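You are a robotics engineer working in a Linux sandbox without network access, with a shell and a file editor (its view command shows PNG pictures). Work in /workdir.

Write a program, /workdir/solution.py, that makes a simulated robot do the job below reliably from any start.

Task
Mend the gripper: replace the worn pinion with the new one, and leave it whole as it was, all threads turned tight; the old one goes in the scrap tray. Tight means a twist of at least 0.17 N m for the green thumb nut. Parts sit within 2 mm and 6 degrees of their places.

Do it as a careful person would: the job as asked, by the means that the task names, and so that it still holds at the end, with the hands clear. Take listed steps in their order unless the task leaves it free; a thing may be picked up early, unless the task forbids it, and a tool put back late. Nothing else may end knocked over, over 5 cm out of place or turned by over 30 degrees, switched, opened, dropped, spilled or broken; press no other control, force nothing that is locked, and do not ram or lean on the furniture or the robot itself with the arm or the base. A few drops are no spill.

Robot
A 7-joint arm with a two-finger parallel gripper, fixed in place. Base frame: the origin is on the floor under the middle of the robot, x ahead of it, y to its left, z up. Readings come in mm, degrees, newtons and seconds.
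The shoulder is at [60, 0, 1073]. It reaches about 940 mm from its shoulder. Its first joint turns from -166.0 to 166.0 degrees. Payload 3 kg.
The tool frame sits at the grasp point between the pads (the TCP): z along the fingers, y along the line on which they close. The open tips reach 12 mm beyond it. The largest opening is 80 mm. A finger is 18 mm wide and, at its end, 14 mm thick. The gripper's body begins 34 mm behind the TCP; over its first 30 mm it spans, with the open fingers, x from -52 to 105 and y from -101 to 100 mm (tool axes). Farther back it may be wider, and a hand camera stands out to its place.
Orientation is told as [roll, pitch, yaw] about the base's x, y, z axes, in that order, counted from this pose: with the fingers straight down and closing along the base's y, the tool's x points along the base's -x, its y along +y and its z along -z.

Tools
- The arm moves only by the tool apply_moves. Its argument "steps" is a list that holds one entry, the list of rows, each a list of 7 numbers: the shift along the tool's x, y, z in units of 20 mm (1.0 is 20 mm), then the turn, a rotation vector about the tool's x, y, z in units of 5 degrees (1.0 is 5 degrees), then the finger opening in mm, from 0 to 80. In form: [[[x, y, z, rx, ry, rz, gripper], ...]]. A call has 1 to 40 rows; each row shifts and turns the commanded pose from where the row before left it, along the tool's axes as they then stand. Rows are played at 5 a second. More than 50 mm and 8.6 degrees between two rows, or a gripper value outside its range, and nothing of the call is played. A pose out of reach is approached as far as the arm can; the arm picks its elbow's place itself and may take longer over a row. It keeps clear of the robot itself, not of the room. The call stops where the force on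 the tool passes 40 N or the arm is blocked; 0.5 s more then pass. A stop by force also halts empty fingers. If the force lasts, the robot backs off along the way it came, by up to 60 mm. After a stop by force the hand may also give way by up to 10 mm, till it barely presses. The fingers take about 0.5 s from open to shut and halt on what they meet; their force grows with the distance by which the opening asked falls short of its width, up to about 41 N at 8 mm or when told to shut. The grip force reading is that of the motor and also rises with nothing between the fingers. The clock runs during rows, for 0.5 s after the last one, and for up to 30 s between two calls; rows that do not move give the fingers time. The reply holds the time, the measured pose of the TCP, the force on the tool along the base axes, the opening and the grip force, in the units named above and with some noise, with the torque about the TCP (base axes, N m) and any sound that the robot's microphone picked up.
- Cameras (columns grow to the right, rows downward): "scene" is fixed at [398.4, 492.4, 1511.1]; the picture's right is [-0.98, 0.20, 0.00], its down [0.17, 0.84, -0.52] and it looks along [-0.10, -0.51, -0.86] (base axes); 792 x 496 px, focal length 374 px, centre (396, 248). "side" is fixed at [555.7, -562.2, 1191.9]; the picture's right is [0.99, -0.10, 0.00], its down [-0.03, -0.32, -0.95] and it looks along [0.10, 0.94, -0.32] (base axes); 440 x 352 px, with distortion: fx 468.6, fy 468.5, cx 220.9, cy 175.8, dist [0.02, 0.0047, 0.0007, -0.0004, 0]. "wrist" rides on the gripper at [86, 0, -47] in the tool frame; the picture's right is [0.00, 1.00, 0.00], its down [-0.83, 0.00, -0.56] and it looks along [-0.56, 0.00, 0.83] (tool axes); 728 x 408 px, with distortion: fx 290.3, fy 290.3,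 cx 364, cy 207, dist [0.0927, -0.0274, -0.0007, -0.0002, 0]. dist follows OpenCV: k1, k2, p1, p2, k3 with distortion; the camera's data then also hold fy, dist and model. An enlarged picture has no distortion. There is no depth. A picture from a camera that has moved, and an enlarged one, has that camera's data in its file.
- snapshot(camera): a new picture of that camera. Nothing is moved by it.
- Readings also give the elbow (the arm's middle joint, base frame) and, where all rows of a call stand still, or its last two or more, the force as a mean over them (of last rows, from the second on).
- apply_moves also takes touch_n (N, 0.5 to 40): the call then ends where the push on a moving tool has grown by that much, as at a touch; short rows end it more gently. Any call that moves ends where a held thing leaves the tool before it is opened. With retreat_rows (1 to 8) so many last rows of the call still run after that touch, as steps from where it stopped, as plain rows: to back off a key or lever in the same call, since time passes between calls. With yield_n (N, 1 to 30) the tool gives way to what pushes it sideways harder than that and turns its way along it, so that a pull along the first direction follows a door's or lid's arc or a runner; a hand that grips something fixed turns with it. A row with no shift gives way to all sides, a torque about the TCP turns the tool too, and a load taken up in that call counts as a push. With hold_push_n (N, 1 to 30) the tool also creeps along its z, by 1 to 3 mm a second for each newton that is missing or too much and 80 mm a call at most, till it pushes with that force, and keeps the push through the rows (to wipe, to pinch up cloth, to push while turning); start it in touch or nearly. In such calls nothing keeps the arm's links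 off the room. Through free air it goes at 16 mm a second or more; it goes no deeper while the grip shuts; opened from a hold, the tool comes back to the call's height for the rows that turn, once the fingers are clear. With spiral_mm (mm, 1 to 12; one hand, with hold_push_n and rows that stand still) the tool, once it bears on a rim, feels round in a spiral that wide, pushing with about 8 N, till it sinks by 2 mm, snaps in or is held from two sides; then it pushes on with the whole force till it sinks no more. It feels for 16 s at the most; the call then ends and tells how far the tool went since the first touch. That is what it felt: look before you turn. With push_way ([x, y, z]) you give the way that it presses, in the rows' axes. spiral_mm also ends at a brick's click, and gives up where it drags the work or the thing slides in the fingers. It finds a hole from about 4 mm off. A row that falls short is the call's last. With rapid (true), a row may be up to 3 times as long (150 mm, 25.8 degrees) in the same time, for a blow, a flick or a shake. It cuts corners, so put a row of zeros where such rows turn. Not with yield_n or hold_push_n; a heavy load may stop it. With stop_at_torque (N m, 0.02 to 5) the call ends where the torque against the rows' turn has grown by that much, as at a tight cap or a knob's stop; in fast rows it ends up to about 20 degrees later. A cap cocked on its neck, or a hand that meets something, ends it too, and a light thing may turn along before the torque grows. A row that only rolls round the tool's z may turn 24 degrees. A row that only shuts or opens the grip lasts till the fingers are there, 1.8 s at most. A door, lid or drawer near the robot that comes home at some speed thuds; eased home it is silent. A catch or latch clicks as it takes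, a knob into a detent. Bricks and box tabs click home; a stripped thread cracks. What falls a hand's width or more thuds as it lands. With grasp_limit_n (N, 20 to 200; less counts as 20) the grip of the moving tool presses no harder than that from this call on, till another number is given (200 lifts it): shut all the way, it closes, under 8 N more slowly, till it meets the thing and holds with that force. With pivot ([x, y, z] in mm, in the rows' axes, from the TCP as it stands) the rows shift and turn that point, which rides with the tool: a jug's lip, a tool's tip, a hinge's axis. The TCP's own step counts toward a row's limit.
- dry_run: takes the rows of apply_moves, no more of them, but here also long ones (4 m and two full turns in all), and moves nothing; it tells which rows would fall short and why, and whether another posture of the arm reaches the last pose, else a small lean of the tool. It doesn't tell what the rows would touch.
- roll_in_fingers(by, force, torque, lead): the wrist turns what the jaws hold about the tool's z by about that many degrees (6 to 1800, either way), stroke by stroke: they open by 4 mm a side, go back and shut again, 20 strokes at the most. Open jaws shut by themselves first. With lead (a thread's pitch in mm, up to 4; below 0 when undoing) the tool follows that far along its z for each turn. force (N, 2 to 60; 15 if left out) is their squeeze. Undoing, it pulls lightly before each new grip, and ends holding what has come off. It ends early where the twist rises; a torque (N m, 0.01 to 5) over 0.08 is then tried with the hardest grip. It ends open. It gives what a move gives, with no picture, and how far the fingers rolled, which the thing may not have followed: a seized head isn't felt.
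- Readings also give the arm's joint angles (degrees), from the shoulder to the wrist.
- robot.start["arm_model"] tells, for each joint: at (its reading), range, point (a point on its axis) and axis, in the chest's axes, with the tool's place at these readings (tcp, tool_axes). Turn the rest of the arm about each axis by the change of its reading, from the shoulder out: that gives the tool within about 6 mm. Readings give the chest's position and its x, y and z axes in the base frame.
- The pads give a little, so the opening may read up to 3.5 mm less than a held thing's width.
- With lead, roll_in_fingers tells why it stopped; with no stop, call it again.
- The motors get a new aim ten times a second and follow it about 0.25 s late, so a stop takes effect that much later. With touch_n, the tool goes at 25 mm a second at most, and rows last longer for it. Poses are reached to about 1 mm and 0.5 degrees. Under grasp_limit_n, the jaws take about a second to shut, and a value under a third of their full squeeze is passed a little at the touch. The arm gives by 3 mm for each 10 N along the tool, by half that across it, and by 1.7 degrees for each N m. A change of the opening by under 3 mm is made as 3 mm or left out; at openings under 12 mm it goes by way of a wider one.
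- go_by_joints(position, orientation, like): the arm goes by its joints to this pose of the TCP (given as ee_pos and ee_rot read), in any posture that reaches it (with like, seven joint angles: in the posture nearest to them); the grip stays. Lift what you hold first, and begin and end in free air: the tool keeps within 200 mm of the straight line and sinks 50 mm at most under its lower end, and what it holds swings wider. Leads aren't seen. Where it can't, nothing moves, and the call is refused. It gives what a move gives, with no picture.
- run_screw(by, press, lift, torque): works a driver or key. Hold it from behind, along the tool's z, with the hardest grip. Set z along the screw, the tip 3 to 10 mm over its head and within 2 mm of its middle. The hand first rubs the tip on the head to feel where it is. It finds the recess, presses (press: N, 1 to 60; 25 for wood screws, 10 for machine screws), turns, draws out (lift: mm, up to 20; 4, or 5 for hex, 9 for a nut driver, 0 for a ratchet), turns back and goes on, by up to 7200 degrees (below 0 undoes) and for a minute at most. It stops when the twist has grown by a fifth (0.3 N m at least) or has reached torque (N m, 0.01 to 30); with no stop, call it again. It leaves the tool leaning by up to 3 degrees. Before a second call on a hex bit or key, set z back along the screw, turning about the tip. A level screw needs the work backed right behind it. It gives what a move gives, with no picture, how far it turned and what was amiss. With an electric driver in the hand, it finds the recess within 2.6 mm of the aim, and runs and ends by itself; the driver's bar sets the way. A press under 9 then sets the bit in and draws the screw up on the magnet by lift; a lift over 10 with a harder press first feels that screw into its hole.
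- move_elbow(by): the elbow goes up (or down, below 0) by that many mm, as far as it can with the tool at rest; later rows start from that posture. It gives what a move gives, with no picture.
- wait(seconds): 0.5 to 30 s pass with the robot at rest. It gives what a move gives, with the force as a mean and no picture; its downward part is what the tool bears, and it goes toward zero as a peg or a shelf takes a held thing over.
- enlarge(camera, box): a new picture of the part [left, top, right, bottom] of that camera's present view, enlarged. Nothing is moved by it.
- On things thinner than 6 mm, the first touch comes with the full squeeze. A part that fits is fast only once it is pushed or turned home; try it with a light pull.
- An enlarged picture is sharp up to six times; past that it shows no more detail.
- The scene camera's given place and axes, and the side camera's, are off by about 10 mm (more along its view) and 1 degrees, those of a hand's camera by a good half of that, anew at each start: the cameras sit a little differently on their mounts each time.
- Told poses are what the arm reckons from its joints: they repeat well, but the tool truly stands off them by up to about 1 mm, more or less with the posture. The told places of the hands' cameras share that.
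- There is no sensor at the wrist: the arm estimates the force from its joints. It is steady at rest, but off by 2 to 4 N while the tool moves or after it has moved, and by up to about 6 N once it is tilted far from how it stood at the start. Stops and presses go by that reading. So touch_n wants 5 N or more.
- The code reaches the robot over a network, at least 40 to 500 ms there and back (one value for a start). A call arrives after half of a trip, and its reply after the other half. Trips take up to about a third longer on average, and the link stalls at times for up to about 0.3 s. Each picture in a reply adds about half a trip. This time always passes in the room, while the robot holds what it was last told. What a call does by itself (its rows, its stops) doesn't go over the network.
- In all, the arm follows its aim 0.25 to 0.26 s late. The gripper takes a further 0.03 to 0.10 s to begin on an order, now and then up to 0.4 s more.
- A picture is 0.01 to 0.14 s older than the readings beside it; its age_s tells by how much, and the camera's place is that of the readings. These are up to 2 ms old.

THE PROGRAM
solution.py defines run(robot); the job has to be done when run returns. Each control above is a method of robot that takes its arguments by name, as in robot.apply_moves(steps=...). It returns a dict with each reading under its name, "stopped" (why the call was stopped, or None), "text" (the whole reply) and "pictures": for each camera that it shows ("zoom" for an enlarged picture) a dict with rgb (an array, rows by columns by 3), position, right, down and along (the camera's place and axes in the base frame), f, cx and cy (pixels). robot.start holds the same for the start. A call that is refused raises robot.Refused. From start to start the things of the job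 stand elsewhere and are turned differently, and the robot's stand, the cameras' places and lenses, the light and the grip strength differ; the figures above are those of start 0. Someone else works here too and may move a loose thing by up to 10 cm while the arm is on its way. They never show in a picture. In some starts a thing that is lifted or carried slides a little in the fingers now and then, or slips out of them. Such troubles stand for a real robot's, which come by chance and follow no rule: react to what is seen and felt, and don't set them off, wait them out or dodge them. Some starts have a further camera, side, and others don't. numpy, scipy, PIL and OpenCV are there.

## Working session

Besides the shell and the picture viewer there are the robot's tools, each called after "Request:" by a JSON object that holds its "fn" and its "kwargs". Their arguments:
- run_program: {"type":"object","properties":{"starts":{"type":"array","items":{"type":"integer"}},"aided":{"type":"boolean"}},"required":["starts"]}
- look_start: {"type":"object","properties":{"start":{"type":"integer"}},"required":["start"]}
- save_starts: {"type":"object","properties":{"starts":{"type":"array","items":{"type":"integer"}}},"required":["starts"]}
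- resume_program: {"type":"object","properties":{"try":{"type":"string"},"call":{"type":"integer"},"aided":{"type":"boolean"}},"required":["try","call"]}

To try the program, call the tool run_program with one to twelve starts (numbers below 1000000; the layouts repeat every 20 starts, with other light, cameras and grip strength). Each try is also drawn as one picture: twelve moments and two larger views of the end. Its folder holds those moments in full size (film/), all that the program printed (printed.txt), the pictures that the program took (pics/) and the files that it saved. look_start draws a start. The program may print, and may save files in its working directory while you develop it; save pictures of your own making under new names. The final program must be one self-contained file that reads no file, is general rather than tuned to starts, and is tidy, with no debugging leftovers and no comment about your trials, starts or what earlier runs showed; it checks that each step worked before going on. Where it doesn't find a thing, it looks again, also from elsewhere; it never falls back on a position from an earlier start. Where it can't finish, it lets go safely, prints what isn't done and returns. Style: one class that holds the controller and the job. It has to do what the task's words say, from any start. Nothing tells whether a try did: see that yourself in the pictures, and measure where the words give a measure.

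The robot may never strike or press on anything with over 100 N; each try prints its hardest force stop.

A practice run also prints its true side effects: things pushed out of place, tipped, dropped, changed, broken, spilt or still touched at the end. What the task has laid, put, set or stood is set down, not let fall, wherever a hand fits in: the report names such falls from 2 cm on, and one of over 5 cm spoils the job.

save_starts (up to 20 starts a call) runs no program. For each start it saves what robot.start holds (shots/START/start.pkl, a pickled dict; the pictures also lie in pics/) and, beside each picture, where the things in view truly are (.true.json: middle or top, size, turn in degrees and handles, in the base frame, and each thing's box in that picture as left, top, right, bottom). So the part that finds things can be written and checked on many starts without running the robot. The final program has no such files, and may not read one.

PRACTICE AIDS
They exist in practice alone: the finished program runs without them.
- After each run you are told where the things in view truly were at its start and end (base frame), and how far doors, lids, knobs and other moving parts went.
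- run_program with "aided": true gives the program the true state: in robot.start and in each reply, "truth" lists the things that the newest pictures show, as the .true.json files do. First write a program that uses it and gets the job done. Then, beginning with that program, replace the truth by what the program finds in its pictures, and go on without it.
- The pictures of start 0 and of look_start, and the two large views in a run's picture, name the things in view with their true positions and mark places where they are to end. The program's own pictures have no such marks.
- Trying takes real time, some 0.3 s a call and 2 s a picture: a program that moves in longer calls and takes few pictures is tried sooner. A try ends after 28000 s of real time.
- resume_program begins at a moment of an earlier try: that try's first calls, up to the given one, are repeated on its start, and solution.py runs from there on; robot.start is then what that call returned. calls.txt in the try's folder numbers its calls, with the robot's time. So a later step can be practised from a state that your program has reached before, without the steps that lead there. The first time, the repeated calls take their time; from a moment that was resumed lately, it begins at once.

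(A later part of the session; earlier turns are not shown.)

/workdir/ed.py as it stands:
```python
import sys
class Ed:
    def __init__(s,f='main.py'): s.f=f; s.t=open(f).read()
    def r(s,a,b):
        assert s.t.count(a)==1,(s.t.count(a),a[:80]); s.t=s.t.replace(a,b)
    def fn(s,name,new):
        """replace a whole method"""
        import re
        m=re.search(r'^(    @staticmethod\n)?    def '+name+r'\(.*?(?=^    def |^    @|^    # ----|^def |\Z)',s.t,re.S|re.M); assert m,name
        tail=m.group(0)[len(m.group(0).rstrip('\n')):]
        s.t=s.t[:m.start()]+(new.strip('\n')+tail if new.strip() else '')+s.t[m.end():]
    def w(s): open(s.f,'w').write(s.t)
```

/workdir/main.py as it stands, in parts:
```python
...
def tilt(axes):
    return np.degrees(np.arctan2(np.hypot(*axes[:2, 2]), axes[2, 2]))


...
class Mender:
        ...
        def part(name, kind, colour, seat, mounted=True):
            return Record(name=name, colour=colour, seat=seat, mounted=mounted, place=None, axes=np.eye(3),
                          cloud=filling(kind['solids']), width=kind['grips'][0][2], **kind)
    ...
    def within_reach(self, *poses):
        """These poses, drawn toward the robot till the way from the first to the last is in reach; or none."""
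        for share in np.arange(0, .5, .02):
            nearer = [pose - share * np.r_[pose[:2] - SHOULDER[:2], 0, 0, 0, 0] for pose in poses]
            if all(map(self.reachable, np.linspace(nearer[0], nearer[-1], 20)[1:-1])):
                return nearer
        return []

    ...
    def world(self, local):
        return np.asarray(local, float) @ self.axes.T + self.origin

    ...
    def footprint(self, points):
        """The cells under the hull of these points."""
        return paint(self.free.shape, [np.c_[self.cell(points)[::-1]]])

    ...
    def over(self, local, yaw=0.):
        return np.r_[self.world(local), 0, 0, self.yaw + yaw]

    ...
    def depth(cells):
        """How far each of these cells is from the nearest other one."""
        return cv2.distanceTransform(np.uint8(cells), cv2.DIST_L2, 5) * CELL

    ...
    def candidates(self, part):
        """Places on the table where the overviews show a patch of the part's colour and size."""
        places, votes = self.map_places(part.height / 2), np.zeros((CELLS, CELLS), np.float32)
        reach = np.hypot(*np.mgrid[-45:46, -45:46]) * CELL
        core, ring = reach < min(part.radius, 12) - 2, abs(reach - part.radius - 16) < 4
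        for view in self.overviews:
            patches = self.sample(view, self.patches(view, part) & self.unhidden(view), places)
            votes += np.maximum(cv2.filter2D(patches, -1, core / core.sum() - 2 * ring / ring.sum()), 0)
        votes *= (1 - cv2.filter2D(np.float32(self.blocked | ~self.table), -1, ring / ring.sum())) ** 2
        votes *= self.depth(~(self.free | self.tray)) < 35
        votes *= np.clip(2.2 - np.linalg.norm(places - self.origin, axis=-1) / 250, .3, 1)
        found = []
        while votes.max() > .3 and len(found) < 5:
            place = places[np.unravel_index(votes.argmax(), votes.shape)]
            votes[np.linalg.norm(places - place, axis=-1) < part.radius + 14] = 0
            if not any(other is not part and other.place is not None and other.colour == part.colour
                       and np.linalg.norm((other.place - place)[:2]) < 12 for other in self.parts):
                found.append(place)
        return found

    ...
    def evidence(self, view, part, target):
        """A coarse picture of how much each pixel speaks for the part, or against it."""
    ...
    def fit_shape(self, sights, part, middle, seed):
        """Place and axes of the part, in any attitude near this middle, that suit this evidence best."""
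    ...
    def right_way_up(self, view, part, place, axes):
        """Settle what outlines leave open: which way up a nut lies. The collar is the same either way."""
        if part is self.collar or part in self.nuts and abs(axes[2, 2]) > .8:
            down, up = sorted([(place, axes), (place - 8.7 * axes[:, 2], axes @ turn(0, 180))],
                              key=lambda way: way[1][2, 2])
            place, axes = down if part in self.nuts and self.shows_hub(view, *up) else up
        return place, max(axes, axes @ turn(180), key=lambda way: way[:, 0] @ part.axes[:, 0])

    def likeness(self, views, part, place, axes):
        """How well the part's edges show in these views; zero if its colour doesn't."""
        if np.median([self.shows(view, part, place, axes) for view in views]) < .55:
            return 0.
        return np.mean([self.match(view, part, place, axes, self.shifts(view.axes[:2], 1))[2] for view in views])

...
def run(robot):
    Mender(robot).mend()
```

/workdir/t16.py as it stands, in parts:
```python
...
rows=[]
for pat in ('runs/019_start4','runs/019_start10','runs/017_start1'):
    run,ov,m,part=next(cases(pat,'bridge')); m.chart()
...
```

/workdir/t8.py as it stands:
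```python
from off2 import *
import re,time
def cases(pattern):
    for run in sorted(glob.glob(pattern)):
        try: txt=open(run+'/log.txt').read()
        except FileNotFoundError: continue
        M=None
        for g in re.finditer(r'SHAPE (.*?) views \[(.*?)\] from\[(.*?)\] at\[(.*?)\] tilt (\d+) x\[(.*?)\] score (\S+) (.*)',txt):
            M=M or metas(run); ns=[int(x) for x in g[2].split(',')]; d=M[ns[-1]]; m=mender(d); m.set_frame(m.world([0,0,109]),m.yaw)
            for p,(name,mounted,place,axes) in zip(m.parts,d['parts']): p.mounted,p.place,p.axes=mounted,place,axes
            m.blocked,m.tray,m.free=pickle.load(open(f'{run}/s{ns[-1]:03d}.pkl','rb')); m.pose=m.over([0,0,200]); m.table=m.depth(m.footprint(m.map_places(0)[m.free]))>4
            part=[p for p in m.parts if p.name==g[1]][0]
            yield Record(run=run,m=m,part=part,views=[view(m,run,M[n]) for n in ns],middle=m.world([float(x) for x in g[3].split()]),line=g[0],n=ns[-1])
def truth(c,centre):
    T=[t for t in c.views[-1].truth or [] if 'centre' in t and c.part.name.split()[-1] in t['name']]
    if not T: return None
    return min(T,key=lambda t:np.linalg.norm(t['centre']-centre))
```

View /workdir/v/a.jpg

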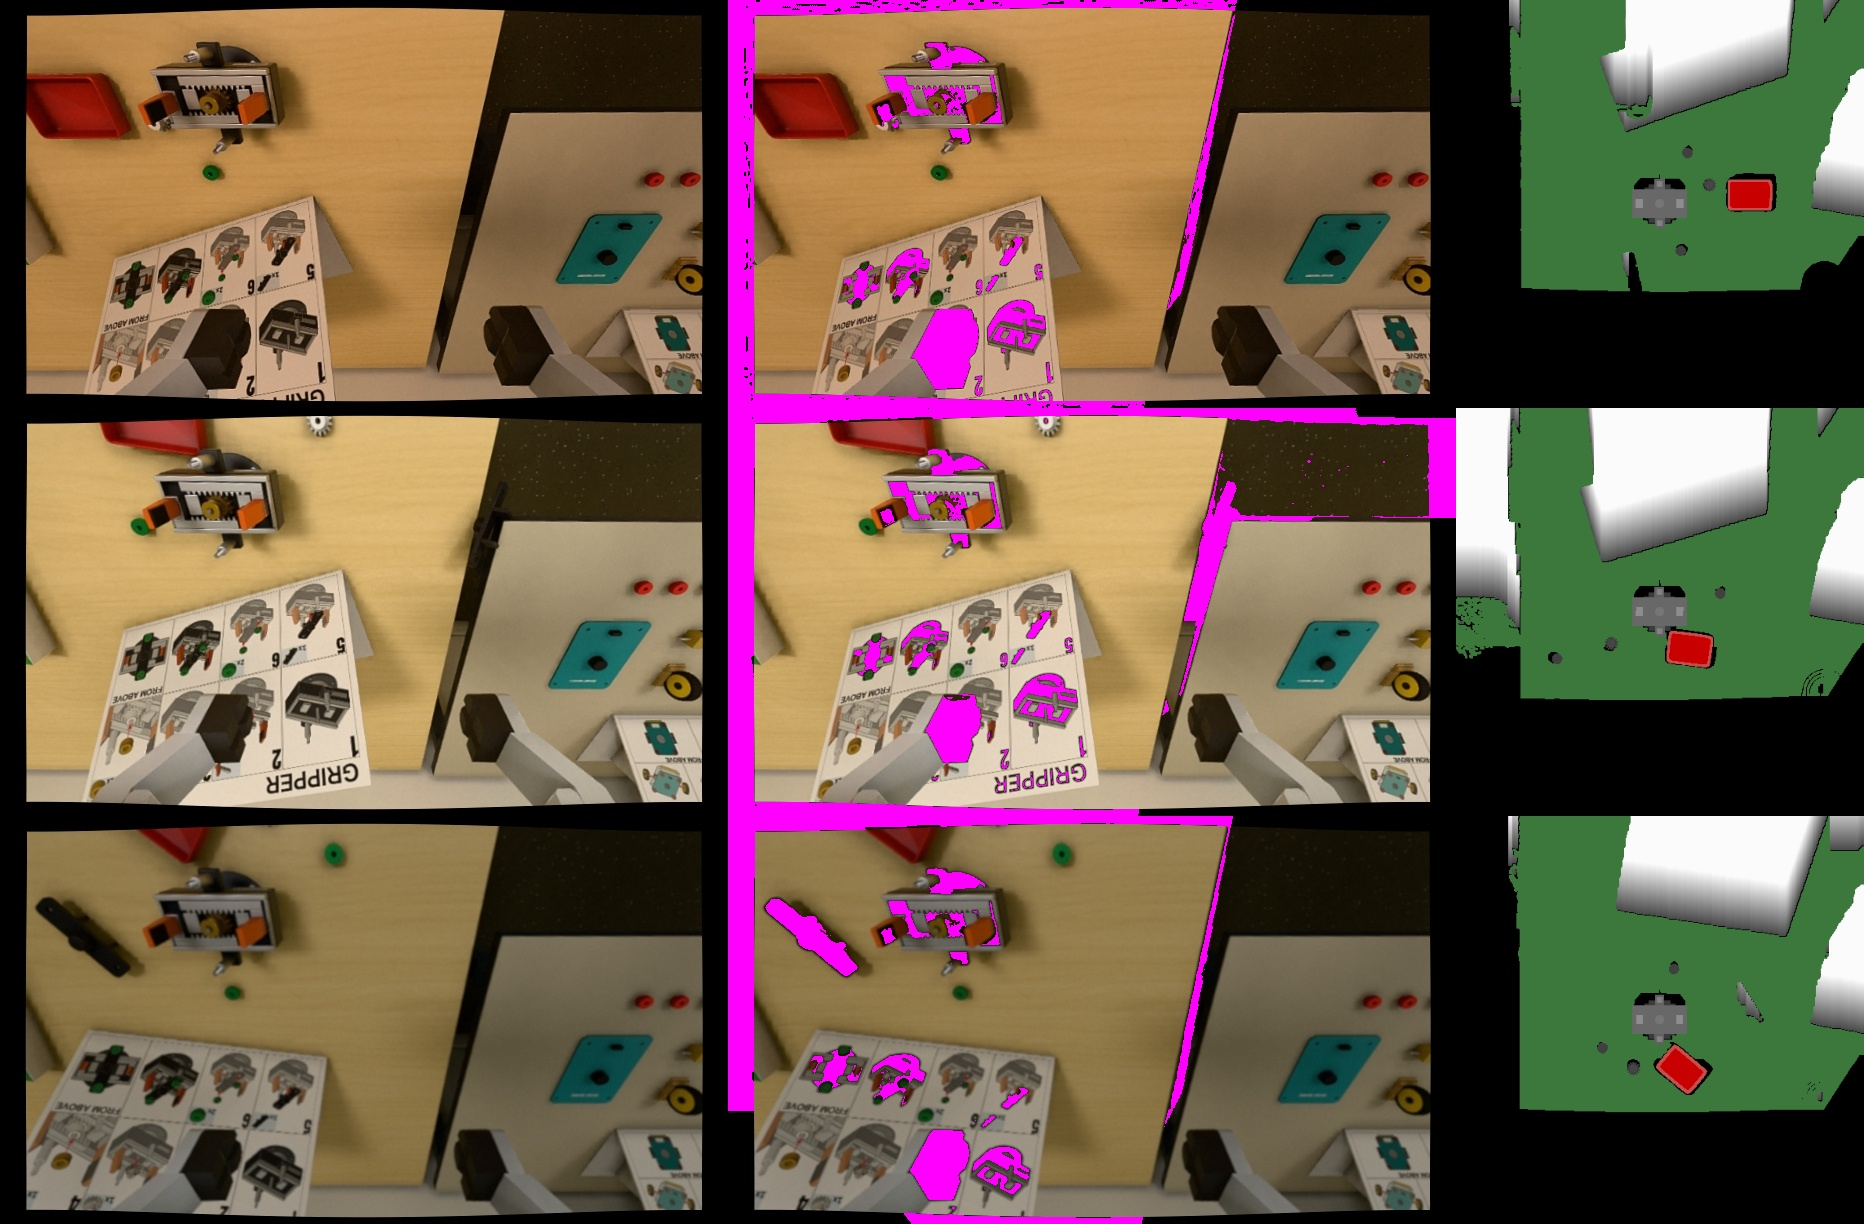

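```bash
cd /workdir; python - <<'EOF'
from ed import Ed
e=Ed()
e.r("self.table = self.depth(self.footprint(places[self.free])) > 4","self.table = self.depth(self.footprint(places[self.free])) > 12")
e.w()
EOF
sed -e 's/^            place = places\[np.unravel_index(votes.argmax(), votes.shape)\]/&; print(round(float(votes.max()),2),end=" ")/' main.py > /tmp/main.py; cat > t17.py <<'EOF'
import sys; sys.path.insert(0,'/tmp')
import main; print(main.__file__)
exec(open('t15.py').read())
EOF
python t17.py 'runs/01[6789]_*' bridge;  python t17.py 'runs/01[9]_*' 'near nut'; python t17.py 'runs/01[9]_*' 'far nut'; python t17.py 'runs/01[9]_*' collar; python t17.py 'runs/018_*' 'new pinion'; python t17.py 'runs/01[789]_*' 'worn pinion'
```

```text
/tmp/main.py
3.0 0.34 017_start1 [132, 134, 136] [[22, -216], [252, -154]] T [[34.0, -211.0, 19.0]]
1.0 0.94 0.53 0.37 0.3 017_start4 [128, 130, 132] [[-48, 86], [64, 62], [-58, 10], [280, -154], [208, 58]] T [[-11.0, 32.0, 86.0]]
1.0 0.97 0.37 017_start4 [197, 199, 201] [[-44, 78], [64, 62], [280, -152]] T [[-11.0, 32.0, 86.0]]
1.0 0.99 0.53 0.38 0.31 017_start4 [273, 275, 277] [[-46, 86], [64, 62], [-60, 10], [282, -154], [208, 56]] T [[-11.0, 32.0, 86.0]]
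3.0 0.35 019_start1 [132, 134, 136] [[64, -278], [252, -154]] T [[67.0, -286.0, 15.0]]
3.0 0.34 019_start1 [200, 202, 204] [[64, -278], [252, -154]] T [[67.0, -286.0, 15.0]]
3.0 0.34 019_start1 [274, 276, 278] [[64, -278], [252, -154]] T [[67.0, -286.0, 15.0]]
0.55 0.46 0.37 0.37 019_start10 [187, 189, 191] [[-4, 354], [148, 342], [72, 344], [214, -100]] T [[41.0, 354.0, 13.0]]
0.71 0.48 0.36 0.3 019_start10 [255, 257, 259] [[6, 352], [136, 342], [214, -100], [280, -234]] T [[41.0, 354.0, 13.0]]
0.7 0.47 0.36 0.3 019_start10 [330, 332, 334] [[10, 352], [148, 342], [214, -100], [280, -234]] T [[41.0, 354.0, 13.0]]
1.0 0.98 0.51 0.37 0.37 019_start24 [128, 130, 132] [[-44, 74], [84, 34], [172, 340], [-66, -14], [-30, 342]] T [[-11.0, 22.0, 88.0]]
1.0 0.72 0.52 0.52 0.35 019_start24 [316, 318, 320] [[64, 72], [-42, 66], [176, 340], [86, -2], [-68, 342]] T [[3.0, 31.0, 85.0]]
2.73 0.35 0.35 0.34 0.31 019_start24 [431, 433, 435] [[-62, 198], [160, 332], [16, -216], [282, -154], [82, 334]] T [[-51.0, 201.0, 16.0]]
1.0 0.48 0.4 0.33 019_start37 [127, 129, 131] [[86, 30], [170, -222], [-38, 76], [186, -74]] T [[0.0, 36.0, 85.0]]
3.0 0.49 0.33 019_start37 [242, 244, 246] [[-70, 178], [170, -226], [188, -74]] T [[-63.0, 186.0, 16.0]]
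3.0 0.5 0.34 019_start37 [312, 314, 316] [[-70, 178], [170, -224], [188, -74]] T [[-63.0, 186.0, 16.0]]
0.68 0.35 0.3 019_start4 [128, 130, 132] [[-134, 68], [282, -154], [208, 58]] T [[-183.0, 61.0, 20.0]]
0.68 0.36 0.36 019_start4 [196, 198, 200] [[-134, 68], [218, 80], [282, -154]] T [[-183.0, 61.0, 20.0]]
0.71 0.35 0.34 019_start4 [272, 274, 276] [[-134, 68], [282, -154], [206, 56]] T [[-183.0, 61.0, 20.0]]
0.53 0.36 019_start9 [185, 187, 189] [[280, -124], [214, 18]] T [[-110.0, 777.0, -705.0]]
0.51 0.36 019_start9 [261, 263, 265] [[272, -118], [212, 14]] T [[-110.0, 777.0, -705.0]]
0.54 0.37 019_start9 [342, 344, 346] [[278, -120], [212, 14]] T [[-110.0, 777.0, -705.0]]
/tmp/main.py
1.0 019_start10 [76, 78, 80] [[-164, 16]] T [[-164.0, 18.0, 6.0], [48.0, -1.0, 102.0]]
2.82 019_start3 [76, 78, 80] [[-66, 30]] T [[-65.0, 30.0, 6.0], [48.0, 1.0, 102.0]]
1.0 0.35 019_start36 [78, 80, 82] [[-110, -6], [328, -176]] T [[-108.0, -4.0, 6.0], [49.0, 1.0, 102.0]]
2.25 0.52 019_start5 [76, 78, 80] [[-70, -16], [220, -188]] T [[-74.0, -16.0, 6.0], [47.0, -0.0, 102.0]]
/tmp/main.py
1.0 1.0 0.34 019_start11 [114, 116, 118] [[68, -56], [304, -144]] T [[-116.0, -53.0, 6.0], [66.0, -57.0, 6.0]]
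1.0 019_start14 [114, 116, 118] [] T [[-115.0, -50.0, 6.0], [-143.0, 1328.0, -708.0]]
1.0 019_start14 [130, 132, 134] [] T [[-115.0, -50.0, 6.0], [-143.0, 1328.0, -708.0]]
1.0 019_start14 [152, 154, 156] [] T [[-115.0, -50.0, 6.0], [-143.0, 1328.0, -708.0]]
1.0 019_start3 [162, 164, 166] [] T [[-100.0, 156.0, 6.0], [50.0, -44.0, 6.0]]
1.0 0.98 0.37 019_start36 [168, 170, 172] [[68, -36], [330, -178]] T [[-114.0, -115.0, 6.0], [64.0, -37.0, 6.0]]
1.0 0.93 019_start7 [114, 116, 118] [[68, -34]] T [[-117.0, -84.0, 6.0], [64.0, -33.0, 6.0]]
1.14 1.0 0.33 019_start9 [113, 115, 117] [[82, -68], [352, -152]] T [[-132.0, -5.0, 5.0], [81.0, -64.0, 5.0]]
/tmp/main.py
1.0 019_start11 [203, 205, 207] [[-118, 48]] T []
/tmp/main.py
1.0 0.34 018_start21 [7, 9, 11] [[-120, 62], [-8, -370]] T [[-116.0, 63.0, 11.0], [-1.0, 0.0, 69.0]]
3.0 0.3 018_start22 [13, 15, 17] [[90, -94], [-10, -372]] T [[92.0, -91.0, 10.0], [-1.0, -0.0, 68.0]]
3.0 0.34 0.32 018_start23 [7, 9, 11] [[66, 138], [136, -94], [-10, -368]] T [[70.0, 137.0, 11.0], [0.0, -1.0, 69.0]]
2.98 0.57 0.37 0.33 018_start23 [171, 173, 175] [[78, 222], [-82, -216], [136, -94], [-8, -368]] T [[84.0, 220.0, 11.0], [-128.0, -32.0, 15.0]]
2.33 0.36 018_start24 [7, 9, 11] [[46, -120], [176, 78]] T [[42.0, -118.0, 11.0], [0.0, -0.0, 69.0]]
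1.4 0.37 0.32 018_start24 [171, 173, 175] [[70, -50], [176, 80], [-8, -372]] T [[74.0, -46.0, 11.0], [23.0, -224.0, 15.0]]
3.0 0.33 0.32 018_start29 [7, 9, 11] [[82, 146], [230, -140], [-8, -368]] T [[87.0, 147.0, 10.0], [0.0, 1.0, 68.0]]
1.2 0.36 0.31 018_start30 [7, 9, 11] [[-80, 120], [120, 132], [-8, -370]] T [[-85.0, 121.0, 11.0], [0.0, 1.0, 69.0]]
3.0 0.36 0.33 018_start31 [9, 11, 13] [[-16, -122], [182, -126], [-10, -370]] T [[-13.0, -124.0, 11.0], [-0.0, -0.0, 69.0]]
2.99 0.36 0.32 018_start32 [7, 9, 11] [[-52, 114], [140, 60], [-6, -368]] T [[-48.0, 115.0, 11.0], [-0.0, 0.0, 69.0]]
3.0 0.38 0.33 018_start33 [7, 9, 11] [[-54, 86], [126, -124], [-8, -368]] T [[-50.0, 87.0, 12.0], [0.0, 1.0, 70.0]]
2.94 0.34 0.32 018_start36 [9, 11, 13] [[-42, 80], [-8, -372], [204, -152]] T [[-37.0, 80.0, 11.0], [1.0, 1.0, 69.0]]
1.94 0.32 0.32 018_start37 [7, 9, 11] [[-108, -102], [-8, -366], [116, -218]] T [[-105.0, -99.0, 11.0], [2.0, 0.0, 69.0]]
2.98 0.4 0.33 0.33 018_start39 [7, 9, 11] [[52, 212], [180, -286], [164, 114], [-8, -368]] T [[58.0, 212.0, 11.0], [0.0, -0.0, 69.0]]
/tmp/main.py
```

```bash
cd /workdir; grep -H "SHAPE bridge" runs/019_*/log.txt | grep -v "score 0.00" | sed 's/runs\/019_//; s/\/log.txt: *SHAPE bridge views//; s/true black bridge//' | cut -c1-200 | awk '{$2="";$3="";$4="";$5="";print}' | head -60
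```

```text
start1     147] from[68.0 -282.0 21.5] at[69.0 -295.7 21.5] tilt 134 x[1.00 0.01 0.02] score 0.17 true gripper bridge err[1.8 -9.4 6.1] tilt90 cpu 16
start1     147] from[68.0 -282.0 21.5] at[69.0 -296.1 21.2] tilt 134 x[1.00 0.00 0.00] score 0.18 true gripper bridge err[1.9 -9.7 5.8] tilt90 cpu 20
start1     147] from[68.0 -282.0 21.5] at[68.0 -296.0 21.5] tilt 134 x[1.00 -0.01 -0.01] score 0.17 true gripper bridge err[0.9 -9.7 6.1] tilt90 cpu 13
start1     157] from[112.0 358.1 9.8] at[99.5 353.2 19.8] tilt 174 x[1.00 -0.02 0.01] score 0.25 true gripper bridge err[32.4 639.5 4.4] tilt90 cpu 19
start1     157] from[112.0 358.1 9.8] at[102.5 353.3 19.3] tilt 177 x[1.00 -0.01 0.02] score 0.27 true gripper bridge err[35.4 639.7 3.9] tilt90 cpu 29
start1     157] from[112.0 358.1 9.8] at[99.9 352.9 20.4] tilt 173 x[1.00 -0.01 0.05] score 0.25 true gripper bridge err[32.8 639.2 5.0] tilt90 cpu 13
start1     187] from[46.1 358.1 15.7] at[45.8 360.9 21.6] tilt 147 x[0.99 -0.13 0.11] score 0.13 true gripper bridge err[-21.3 647.2 6.2] tilt90 cpu 16
start1     187] from[46.1 358.1 15.7] at[45.6 360.5 21.6] tilt 148 x[0.98 -0.12 0.16] score 0.13 true gripper bridge err[-21.5 646.8 6.2] tilt90 cpu 16
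start1     187] from[46.1 358.1 15.7] at[43.8 361.3 21.8] tilt 147 x[0.98 -0.13 0.12] score 0.13 true gripper bridge err[-23.3 647.6 6.4] tilt90 cpu 20
start1     225] from[110.0 358.2 12.7] at[122.2 353.6 19.3] tilt 179 x[1.00 -0.01 0.01] score 0.27 true gripper bridge err[55.1 639.9 3.9] tilt90 cpu 18
start1     225] from[110.0 358.2 12.7] at[124.1 353.5 19.3] tilt 177 x[1.00 -0.00 0.00] score 0.29 true gripper bridge err[57.0 639.9 3.9] tilt90 cpu 18
start1     225] from[110.0 358.2 12.7] at[107.5 351.7 20.2] tilt 126 x[1.00 -0.02 0.06] score 0.17 true gripper bridge err[40.4 638.1 4.8] tilt90 cpu 23
start1     289] from[66.0 -278.0 24.4] at[68.4 -295.7 21.6] tilt 134 x[1.00 -0.01 -0.02] score 0.18 true gripper bridge err[1.3 -9.3 6.2] tilt90 cpu 21
start1     299] from[106.0 358.2 6.9] at[102.1 352.0 20.8] tilt 136 x[0.99 -0.03 0.11] score 0.21 true gripper bridge err[35.0 638.4 5.4] tilt90 cpu 16
start1     299] from[106.0 358.2 6.9] at[103.2 351.9 20.8] tilt 134 x[1.00 -0.02 0.07] score 0.20 true gripper bridge err[36.1 638.2 5.4] tilt90 cpu 21
start1     299] from[106.0 358.2 6.9] at[102.0 353.8 19.8] tilt 175 x[1.00 -0.02 0.05] score 0.25 true gripper bridge err[34.9 640.1 4.4] tilt90 cpu 19
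start1     368] from[54.1 358.2 15.7] at[94.1 353.5 19.3] tilt 178 x[1.00 -0.02 0.03] score 0.26 true gripper bridge err[27.0 639.9 3.9] tilt90 cpu 24
start1     368] from[54.1 358.2 15.7] at[94.1 353.8 19.5] tilt 177 x[1.00 -0.02 0.03] score 0.26 true gripper bridge err[27.0 640.1 4.1] tilt90 cpu 29
start1     368] from[54.1 358.2 15.7] at[97.0 354.2 19.4] tilt 177 x[1.00 -0.02 0.04] score 0.24 true gripper bridge err[29.8 640.5 4.0] tilt90 cpu 14
start1     399] from[120.0 358.2 12.7] at[113.4 354.1 19.4] tilt 177 x[1.00 -0.01 0.01] score 0.29 true gripper bridge err[46.3 640.5 4.0] tilt90 cpu 14
start1     399] from[120.0 358.2 12.7] at[112.6 354.2 19.9] tilt 174 x[1.00 -0.01 0.04] score 0.27 true gripper bridge err[45.5 640.6 4.5] tilt90 cpu 14
start1     399] from[120.0 358.2 12.7] at[110.3 354.2 20.3] tilt 171 x[1.00 -0.00 0.06] score 0.26 true gripper bridge err[43.2 640.6 4.9] tilt90 cpu 14
start1     433] from[68.0 -282.0 21.5] at[69.6 -295.6 21.5] tilt 133 x[1.00 0.01 0.00] score 0.18 true gripper bridge err[2.5 -9.3 6.1] tilt90 cpu 17
start1     443] from[110.0 358.1 15.7] at[100.9 352.4 20.8] tilt 134 x[1.00 -0.01 0.09] score 0.19 true gripper bridge err[33.8 638.8 5.4] tilt90 cpu 12
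start1     443] from[110.0 358.1 15.7] at[102.1 354.1 19.5] tilt 1 x[1.00 0.01 0.00] score 0.21 true gripper bridge err[35.0 640.4 4.1] tilt90 cpu 9
start1     443] from[110.0 358.1 15.7] at[98.3 354.6 19.8] tilt 177 x[1.00 -0.01 0.05] score 0.24 true gripper bridge err[31.2 640.9 4.4] tilt90 cpu 10
start1     473] from[205.9 358.2 12.7] at[215.4 352.3 20.8] tilt 135 x[1.00 0.00 -0.02] score 0.24 true gripper bridge err[148.2 638.6 5.4] tilt90 cpu 22
start1     473] from[205.9 358.2 12.7] at[216.1 352.5 20.9] tilt 136 x[0.99 0.01 -0.11] score 0.19 true gripper bridge err[149.0 638.9 5.5] tilt90 cpu 13
start1     473] from[205.9 358.2 12.7] at[216.0 353.7 19.4] tilt 177 x[1.00 -0.00 0.03] score 0.27 true gripper bridge err[148.8 640.0 4.0] tilt90 cpu 13
start1     501] from[64.0 -276.0 27.3] at[68.2 -295.3 22.1] tilt 135 x[1.00 -0.01 -0.02] score 0.19 true gripper bridge err[1.1 -8.9 6.7] tilt90 cpu 15
start1     521] from[110.1 358.2 15.7] at[99.9 354.2 20.2] tilt 175 x[1.00 -0.01 0.06] score 0.26 true gripper bridge err[32.8 640.5 4.8] tilt90 cpu 27
start1     521] from[110.1 358.2 15.7] at[100.1 354.5 25.5] tilt 56 x[0.99 -0.04 0.14] score 0.12 true gripper bridge err[33.0 640.9 10.1] tilt90 cpu 9
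start1     521] from[110.1 358.2 15.7] at[98.9 354.4 19.9] tilt 174 x[1.00 -0.01 0.07] score 0.25 true gripper bridge err[31.8 640.7 4.5] tilt90 cpu 11
start10     455] from[25.9 356.2 21.5] at[68.6 349.7 20.5] tilt 177 x[0.98 -0.19 0.00] score 0.15 true gripper bridge err[27.7 -3.8 7.1] tilt132 cpu 19
start10     455] from[25.9 356.2 21.5] at[39.7 354.9 24.4] tilt 151 x[0.95 -0.19 0.24] score 0.16 true gripper bridge err[-1.2 1.4 11.0] tilt132 cpu 16
start10     455] from[25.9 356.2 21.5] at[64.2 347.9 19.8] tilt 1 x[0.98 -0.18 0.00] score 0.14 true gripper bridge err[23.4 -5.6 6.4] tilt132 cpu 25
start24     196] from[34.9 24.5 93.1] at[-10.0 21.8 87.3] tilt 2 x[1.00 -0.02 0.03] score 0.55 true gripper bridge err[0.5 -0.1 -1.2] tilt1 cpu 17
start24     384] from[-17.6 30.4 84.2] at[2.4 31.4 84.8] tilt 91 x[0.99 0.11 0.01] score 0.46 true gripper bridge err[-0.5 0.3 -0.7] tilt90 cpu 16
start24     407] from[-39.4 203.3 15.9] at[-30.6 201.8 16.5] tilt 103 x[0.00 -1.00 0.00] score 0.40 true gripper bridge err[-0.9 -0.4 0.0] tilt110 cpu 18
start24     429] from[-55.4 204.1 4.0] at[-53.3 200.3 16.1] tilt 95 x[0.11 -0.99 0.00] score 0.33 true gripper bridge err[-2.5 -0.5 -0.4] tilt110 cpu 15
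start24     429] from[-55.4 204.1 4.0] at[-53.4 200.8 15.9] tilt 95 x[0.11 -0.99 -0.00] score 0.33 true gripper bridge err[-2.5 0.0 -0.6] tilt110 cpu 22
start24     429] from[-55.4 204.1 4.0] at[-53.5 200.1 16.0] tilt 94 x[0.11 -0.99 -0.00] score 0.34 true gripper bridge err[-2.6 -0.7 -0.5] tilt110 cpu 16
start24     445] from[-60.0 200.0 18.6] at[-48.6 201.0 18.7] tilt 117 x[0.10 -0.99 -0.00] score 0.36 true gripper bridge err[2.3 0.2 2.2] tilt110 cpu 23
start24     469] from[74.6 197.4 18.7] at[83.5 201.0 16.9] tilt 100 x[0.29 -0.96 0.00] score 0.34 true gripper bridge err[2.9 0.2 1.4] tilt90 cpu 13
start24     469] from[74.6 197.4 18.7] at[83.6 200.8 17.2] tilt 100 x[0.28 -0.96 0.01] score 0.33 true gripper bridge err[3.0 0.0 1.7] tilt90 cpu 23
start24     486] from[76.0 200.0 18.6] at[87.8 201.8 18.7] tilt 117 x[0.27 -0.96 0.03] score 0.23 true gripper bridge err[7.1 1.0 3.2] tilt90 cpu 23
start24     486] from[76.0 200.0 18.6] at[87.0 201.7 19.3] tilt 116 x[0.27 -0.96 0.04] score 0.22 true gripper bridge err[6.4 0.9 3.8] tilt90 cpu 14
start24     486] from[76.0 200.0 18.6] at[87.3 201.6 19.1] tilt 117 x[0.26 -0.96 0.05] score 0.21 true gripper bridge err[6.7 0.8 3.6] tilt90 cpu 16
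start24     555] from[74.0 200.0 21.5] at[87.2 201.6 18.4] tilt 114 x[0.27 -0.96 0.03] score 0.23 true gripper bridge err[6.5 0.8 2.9] tilt90 cpu 20
start24     630] from[74.0 198.0 21.5] at[87.8 202.4 17.8] tilt 116 x[0.28 -0.96 0.02] score 0.21 true gripper bridge err[7.1 1.6 2.3] tilt90 cpu 16
start24     630] from[74.0 198.0 21.5] at[87.1 202.5 18.9] tilt 116 x[0.29 -0.96 -0.01] score 0.22 true gripper bridge err[6.4 1.7 3.4] tilt90 cpu 8
start24     704] from[74.0 198.0 21.5] at[86.9 202.1 18.7] tilt 116 x[0.28 -0.96 0.01] score 0.21 true gripper bridge err[6.2 1.3 3.2] tilt90 cpu 15
start24     704] from[74.0 198.0 21.5] at[87.4 202.3 18.1] tilt 116 x[0.28 -0.96 0.00] score 0.20 true gripper bridge err[6.7 1.5 2.6] tilt90 cpu 14
start24     779] from[76.0 198.0 21.5] at[74.1 220.2 20.4] tilt 67 x[0.29 -0.96 -0.00] score 0.17 true gripper bridge err[-6.5 19.4 4.9] tilt90 cpu 25
start24     779] from[76.0 198.0 21.5] at[87.2 201.9 17.4] tilt 113 x[0.29 -0.96 -0.01] score 0.24 true gripper bridge err[6.6 1.1 1.9] tilt90 cpu 13
start24     779] from[76.0 198.0 21.5] at[86.9 201.6 17.2] tilt 112 x[0.28 -0.96 0.01] score 0.24 true gripper bridge err[6.2 0.8 1.7] tilt90 cpu 14
start24     848] from[74.0 198.0 21.5] at[86.6 202.4 19.2] tilt 116 x[0.28 -0.96 0.01] score 0.21 true gripper bridge err[6.0 1.6 3.7] tilt90 cpu 11
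start24     848] from[74.0 198.0 21.5] at[87.4 202.2 18.2] tilt 116 x[0.28 -0.96 0.00] score 0.22 true gripper bridge err[6.7 1.4 2.7] tilt90 cpu 10
start37     141] from[53.9 358.1 18.6] at[70.3 350.9 19.0] tilt 123 x[1.00 -0.08 0.04] score 0.16 true gripper bridge err[70.0 315.3 -66.3] tilt132 cpu 18
start37     141] from[53.9 358.1 18.6] at[69.8 350.5 19.0] tilt 122 x[0.99 -0.10 0.03] score 0.15 true gripper bridge err[69.5 314.9 -66.3] tilt132 cpu 25
```

```bash
cd /workdir; python - <<'EOF'
from ed import Ed
e=Ed()
e.r("def candidates(self, part):","def candidates(self, part, least=.6):")
e.r("while votes.max() > .3 and len(found) < 5:","while votes.max() > least and len(found) < 4:")
e.r("""        votes *= np.clip(2.2 - np.linalg.norm(places - self.origin, axis=-1) / 250, .3, 1)
""","""        away = np.linalg.norm(places - self.origin, axis=-1)
        votes *= np.clip(2.2 - away / 250, .3, 1) * (away > part.radius + 45)
""")
e.r("""        for _ in range(2):
            part.place = None
""","""        for least in (.6, .3):
            part.place = None
""")
e.r("for place in self.candidates(part)):","for place in self.candidates(part, least)):")
e.r("part.place - part.axes[:, 2] * part.height / 2, 25)","part.place - part.axes[:, 2] * part.height / 2, 40)")
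e.r("""        for x, y in ((0, -170), (-130, 0), (0, 170)):
            for pose in self.within_reach(self.over([x, y, 370])):""","""        for x, y, lean in ((0, -170, 0), (-130, 0, -12), (0, 170, 0)):
            for pose in self.within_reach(self.over([x, y, 370], lean=lean)):""")
e.r("""    def over(self, local, yaw=0.):
        return np.r_[self.world(local), 0, 0, self.yaw + yaw]""","""    def over(self, local, yaw=0., lean=0.):
        return np.r_[self.world(local), 0, lean, self.yaw + yaw]""")
e.w()
EOF
cat > t18.py <<'EOF'
from t8 import *
k=int(sys.argv[1]); seen=set(); i=0
for c in cases('runs/019_*'):
    if c.part.name!='bridge' or (c.run,c.n) in seen: continue
    seen.add((c.run,c.n)); T=truth(c,c.middle)
    if T is None or np.linalg.norm(T['centre']-c.middle)>60 or c.n>560: continue
    i+=1
    if i%2!=k: continue
    m=c.m; sights=[m.evidence(v,c.part,c.middle) for v in c.views]; out=[]
    for seed in range(2):
        t=time.time(); place,axes=m.right_way_up(c.views[0],c.part,*m.fit_shape(sights,c.part,c.middle,seed)); s=m.likeness(c.views,c.part,place,axes)
        err=(place-axes[:,2]*c.part.height/2-T['centre'])@m.axes
        out.append(f"tilt {tilt(axes):.0f} err {err.round(1)} score {s:.2f} {time.time()-t:.0f}s")
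        if s>.35: break
    print(c.run[5:],c.n,'true tilt',T['tilt'],' | '.join(out),flush=True)
EOF
(OMP_NUM_THREADS=1 python t18.py 0 > /tmp/a0.txt 2>&1 &  OMP_NUM_THREADS=1 python t18.py 1 > /tmp/a1.txt 2>&1; wait); sort /tmp/a0.txt /tmp/a1.txt
```

```text
019_start1 147 true tilt 90 tilt 172 err [0.6 1.9 4.7] score 0.29 26s | tilt 170 err [-0.1  2.4  5.1] score 0.25 20s
019_start1 215 true tilt 90 tilt 92 err [ 1.  -0.2  0.7] score 0.49 22s
019_start1 289 true tilt 90 tilt 94 err [ 0.4 -0.4  0.6] score 0.46 26s
019_start1 358 true tilt 90 tilt 168 err [1.  2.5 5.3] score 0.23 22s | tilt 91 err [ 0.3 -0.4  0.1] score 0.45 19s
019_start1 433 true tilt 90 tilt 93 err [ 1.5 -0.6  0.4] score 0.52 17s
019_start1 501 true tilt 90 tilt 176 err [0.2 2.7 4.8] score 0.26 18s | tilt 176 err [0.3 2.7 4.4] score 0.26 21s
019_start10 455 true tilt 132 tilt 170 err [-0.   0.6  7.4] score 0.18 23s | tilt 131 err [23.3 -7.1  7. ] score 0.23 27s
019_start24 196 true tilt 1 tilt 1 err [ 1.4 -0.5 -1.1] score 0.53 14s
019_start24 384 true tilt 90 tilt 145 err [-0.4 -7.9  0.2] score 0.32 13s | tilt 89 err [-0.   0.2 -1.1] score 0.47 19s
019_start24 407 true tilt 110 tilt 110 err [ 0.6 -0.3  0.2] score 0.48 21s
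019_start24 429 true tilt 110 tilt 109 err [0.8 0.2 0.8] score 0.49 10s
019_start24 445 true tilt 110 tilt 115 err [1.9 0.1 1.4] score 0.38 20s
019_start24 469 true tilt 90 tilt 170 err [ 1.5 -0.3  4.9] score 0.00 12s | tilt 98 err [2.5 0.1 0.6] score 0.31 18s
019_start24 486 true tilt 90 tilt 136 err [ 0.1 -0.3  5.6] score 0.29 19s | tilt 93 err [ 0.9 -0.3  0.6] score 0.54 23s
019_start24 555 true tilt 90 tilt 93 err [ 1.1 -0.5  0.7] score 0.52 18s
019_start37 195 true tilt 132 tilt 130 err [-1.9 -0.7  0.4] score 0.55 16s
019_start37 218 true tilt 110 tilt 109 err [-0.5 -0.5 -0.4] score 0.59 14s
019_start37 240 true tilt 90 tilt 91 err [-0.6 -0.5  0. ] score 0.50 19s
019_start37 256 true tilt 90 tilt 93 err [-1.2 -0.1 -0.5] score 0.49 33s
019_start37 326 true tilt 90 tilt 90 err [-1.6 -0.8  0.4] score 0.42 42s
019_start37 402 true tilt 90 tilt 93 err [-0.8 -0.2 -0.5] score 0.45 25s
019_start37 472 true tilt 90 tilt 163 err [-3.9 -1.4  4.7] score 0.21 15s | tilt 93 err [-0.8 -0.2 -0.6] score 0.47 28s
019_start37 529 true tilt 90 tilt 93 err [-1.2 -0.1 -0.3] score 0.47 19s
```

```bash
cd /workdir; grep -H "reach" runs/01[789]_*/log.txt | grep -v "reach_in" | cut -c1-330 | sed 's/runs\///; s/\/log.txt//' | head -30; echo; grep -H "GRASP bridge\|PUT bridge" runs/019_start{24,37}/log.txt | sed 's/runs\///; s/\/log.txt//' | cut -c1-170; grep -h "PUT\|GRASP" runs/019_*/log.txt | grep -v " 0.0 0.0 \|\[0.0 0.0\|\[-0.0 0.0" | grep -v bridge | cut -c1-150
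```

```text
018_start37:#146 369s travel<put_down [18.1 -165.4 156.1] [0.0 14.1 118.3] F[0.7 -0.9 -0.5] Mz0.08 w16.1 g39 out of reach, approached as far as the arm can: row 3 (row 3: the arm is stretched; short by 6.0 mm and 6.0 degrees)
018_start37:TROUBLE remove worn pinion a pose is out of reach
018_start37:#168 413s travel<put_down [18.1 -166.6 156.5] [-0.1 13.8 118.7] F[-1.5 -0.6 -1.3] Mz-0.06 w15.7 g39 out of reach, approached as far as the arm can: row 3 (row 3: the arm is stretched; short by 7.0 mm and 6.0 degrees)
018_start37:TROUBLE remove worn pinion a pose is out of reach
018_start37:#190 460s travel<put_down [17.6 -165.6 154.8] [-0.3 12.9 116.9] F[-0.4 -0.2 1.0] Mz0.24 w16.1 g39 out of reach, approached as far as the arm can: row 3 (row 3: the arm is stretched; short by 5.0 mm and 4.0 degrees)
018_start37:TROUBLE remove worn pinion a pose is out of reach
018_start37:#212 507s travel<put_down [18.3 -166.9 157.0] [-0.1 13.9 119.3] F[0.9 -0.8 0.3] Mz0.02 w15.7 g39 out of reach, approached as far as the arm can: row 3 (row 3: the arm is stretched; short by 8.0 mm and 6.0 degrees)
018_start37:TROUBLE remove worn pinion a pose is out of reach
019_start11:#253 481s dropping<travel [39.4 -155.7 184.5] [-0.3 0.1 30.8] F[-0.3 1.4 1.8] Mz-0.12 w50.0 g0 out of reach, approached as far as the arm can: row 5 (row 5: joint 1 at its end (1 is at the shoulder); short by 14.0 mm and 0.0 degrees)
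019_start11:TROUBLE remove worn pinion a pose is out of reach
019_start11:#260 491s dropping<travel [41.3 -154.1 183.7] [0.2 0.1 15.9] F[-2.0 1.7 -0.5] Mz-0.15 w50.0 g0 out of reach, approached as far as the arm can: row 5 (row 5: joint 1 at its end (1 is at the shoulder); short by 25.0 mm and 2.0 degrees)
019_start11:TROUBLE remove worn pinion a pose is out of reach
019_start11:#267 502s dropping<travel [34.9 -157.5 186.5] [0.0 -0.1 47.2] F[-0.8 0.6 -0.4] Mz-0.06 w50.0 g0 out of reach, approached as far as the arm can: row 5 (row 5: joint 1 at its end (1 is at the shoulder); short by 38.0 mm and 4.0 degrees)
019_start11:TROUBLE remove worn pinion a pose is out of reach
019_start11:#270 506s dropping<travel [36.3 -156.5 218.8] [0.0 -0.1 47.2] F[-1.1 1.9 0.1] Mz-0.14 w80.0 g0 out of reach, approached as far as the arm can: row 1 (row 1: joint 1 at its end (1 is at the shoulder); short by 25.0 mm and 0.0 degrees)

019_start24:   PUT bridge [-68.0 172.2 39.9] [0.0 0.0 131.3] tilt 0
019_start24:   GRASP bridge [-10.6 21.4 108.1] [-1.5 0.0 132.7] grip -5,21 open 35 straight False cost 36 cpu 2.3
019_start24:   PUT bridge [-4.0 204.2 40.6] [0.0 0.0 131.3] tilt 2
019_start24:   GRASP bridge [-2.4 204.4 39.6] [-0.0 0.0 132.4] grip -5,21 open 35 straight True cost -42 cpu 1.0
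019_start24:   PUT bridge [-4.0 204.3 40.1] [0.0 0.0 131.3] tilt 0
019_start24:   GRASP bridge [-3.4 203.9 39.6] [-0.0 0.0 131.4] grip -5,21 open 35 straight True cost -42 cpu 1.3
019_start24:   GRASP bridge [0.9 43.5 95.0] [-0.8 0.0 141.4] grip -32,50 open 64 straight False cost 185 cpu 3.2
019_start24:   PUT bridge [11.5 205.7 20.2] [0.0 56.0 51.3] tilt 35
019_start24:   GRASP bridge [-14.2 201.8 23.8] [-0.0 -26.0 45.1] grip -32,50 open 64 straight False cost 148 cpu 0.9
019_start24:   PUT bridge [-8.4 205.3 14.5] [0.0 48.0 51.3] tilt 29
019_start24:   GRASP bridge [-38.6 202.0 26.0] [0.2 -26.0 50.8] grip -32,50 open 64 straight False cost 170 cpu 0.6
019_start24:   PUT bridge [103.2 207.2 18.5] [0.0 30.0 61.3] tilt 61
019_start37:   PUT bridge [-67.9 172.5 40.0] [0.0 0.0 129.4] tilt 0
019_start37:   GRASP bridge [0.7 44.8 98.2] [2.4 0.0 126.3] grip -32,50 open 64 straight False cost 312 cpu 3.1
019_start37:   PUT bridge [-45.3 218.0 19.4] [0.0 52.0 109.4] tilt 75
019_start37:   GRASP bridge [-47.9 209.6 23.6] [-0.1 -26.0 109.2] grip -32,50 open 64 straight False cost 142 cpu 0.5
019_start37:   PUT bridge [-45.3 213.3 14.5] [0.0 48.0 99.4] tilt 28
019_start37:   GRASP bridge [150.9 353.7 20.7] [-6.9 52.0 218.7] grip -17,31 open 45 straight False cost 490 cpu 3.1
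019_start37:   GRASP bridge [140.4 353.8 16.6] [-1.9 52.0 223.2] grip -17,31 open 45 straight False cost 485 cpu 2.4
019_start37:   GRASP bridge [135.6 353.0 24.2] [1.9 -26.0 44.0] grip -17,31 open 45 straight False cost 451 cpu 1.4
   GRASP near nut [-162.9 17.4 16.2] [-1.7 -22.0 -4.1] grip -4.5,23 open 37 straight False cost 490 cpu 1.2
   PUT near nut [-120.2 245.6 14.5] [0.0 48.0 158.5] tilt 113
   GRASP far nut [69.1 -59.0 16.6] [0.9 -22.0 133.8] grip -4.5,23 open 37 straight False cost 515 cpu 3.4
   PUT far nut [59.0 180.7 19.9] [0.0 56.0 96.3] tilt 101
   GRASP near nut [-67.9 36.3 21.8] [19.8 48.0 196.5] grip -4.5,23 open 31 straight False cost 189 cpu 2.1
   PUT near nut [-98.0 154.9 23.2] [0.0 20.0 195.9] tilt 3
   GRASP near nut [-111.9 -5.9 15.9] [0.0 -22.0 66.4] grip -4.5,23 open 37 straight False cost 50 cpu 0.7
   PUT near nut [-118.5 -117.2 16.5] [0.0 -22.0 70.3] tilt 0
   GRASP far nut [84.2 -63.7 15.9] [0.0 -22.0 207.0] grip -4.5,23 open 37 straight False cost 50 cpu 1.0
   PUT far nut [137.2 -147.3 15.4] [0.0 -22.0 30.4] tilt 0
```

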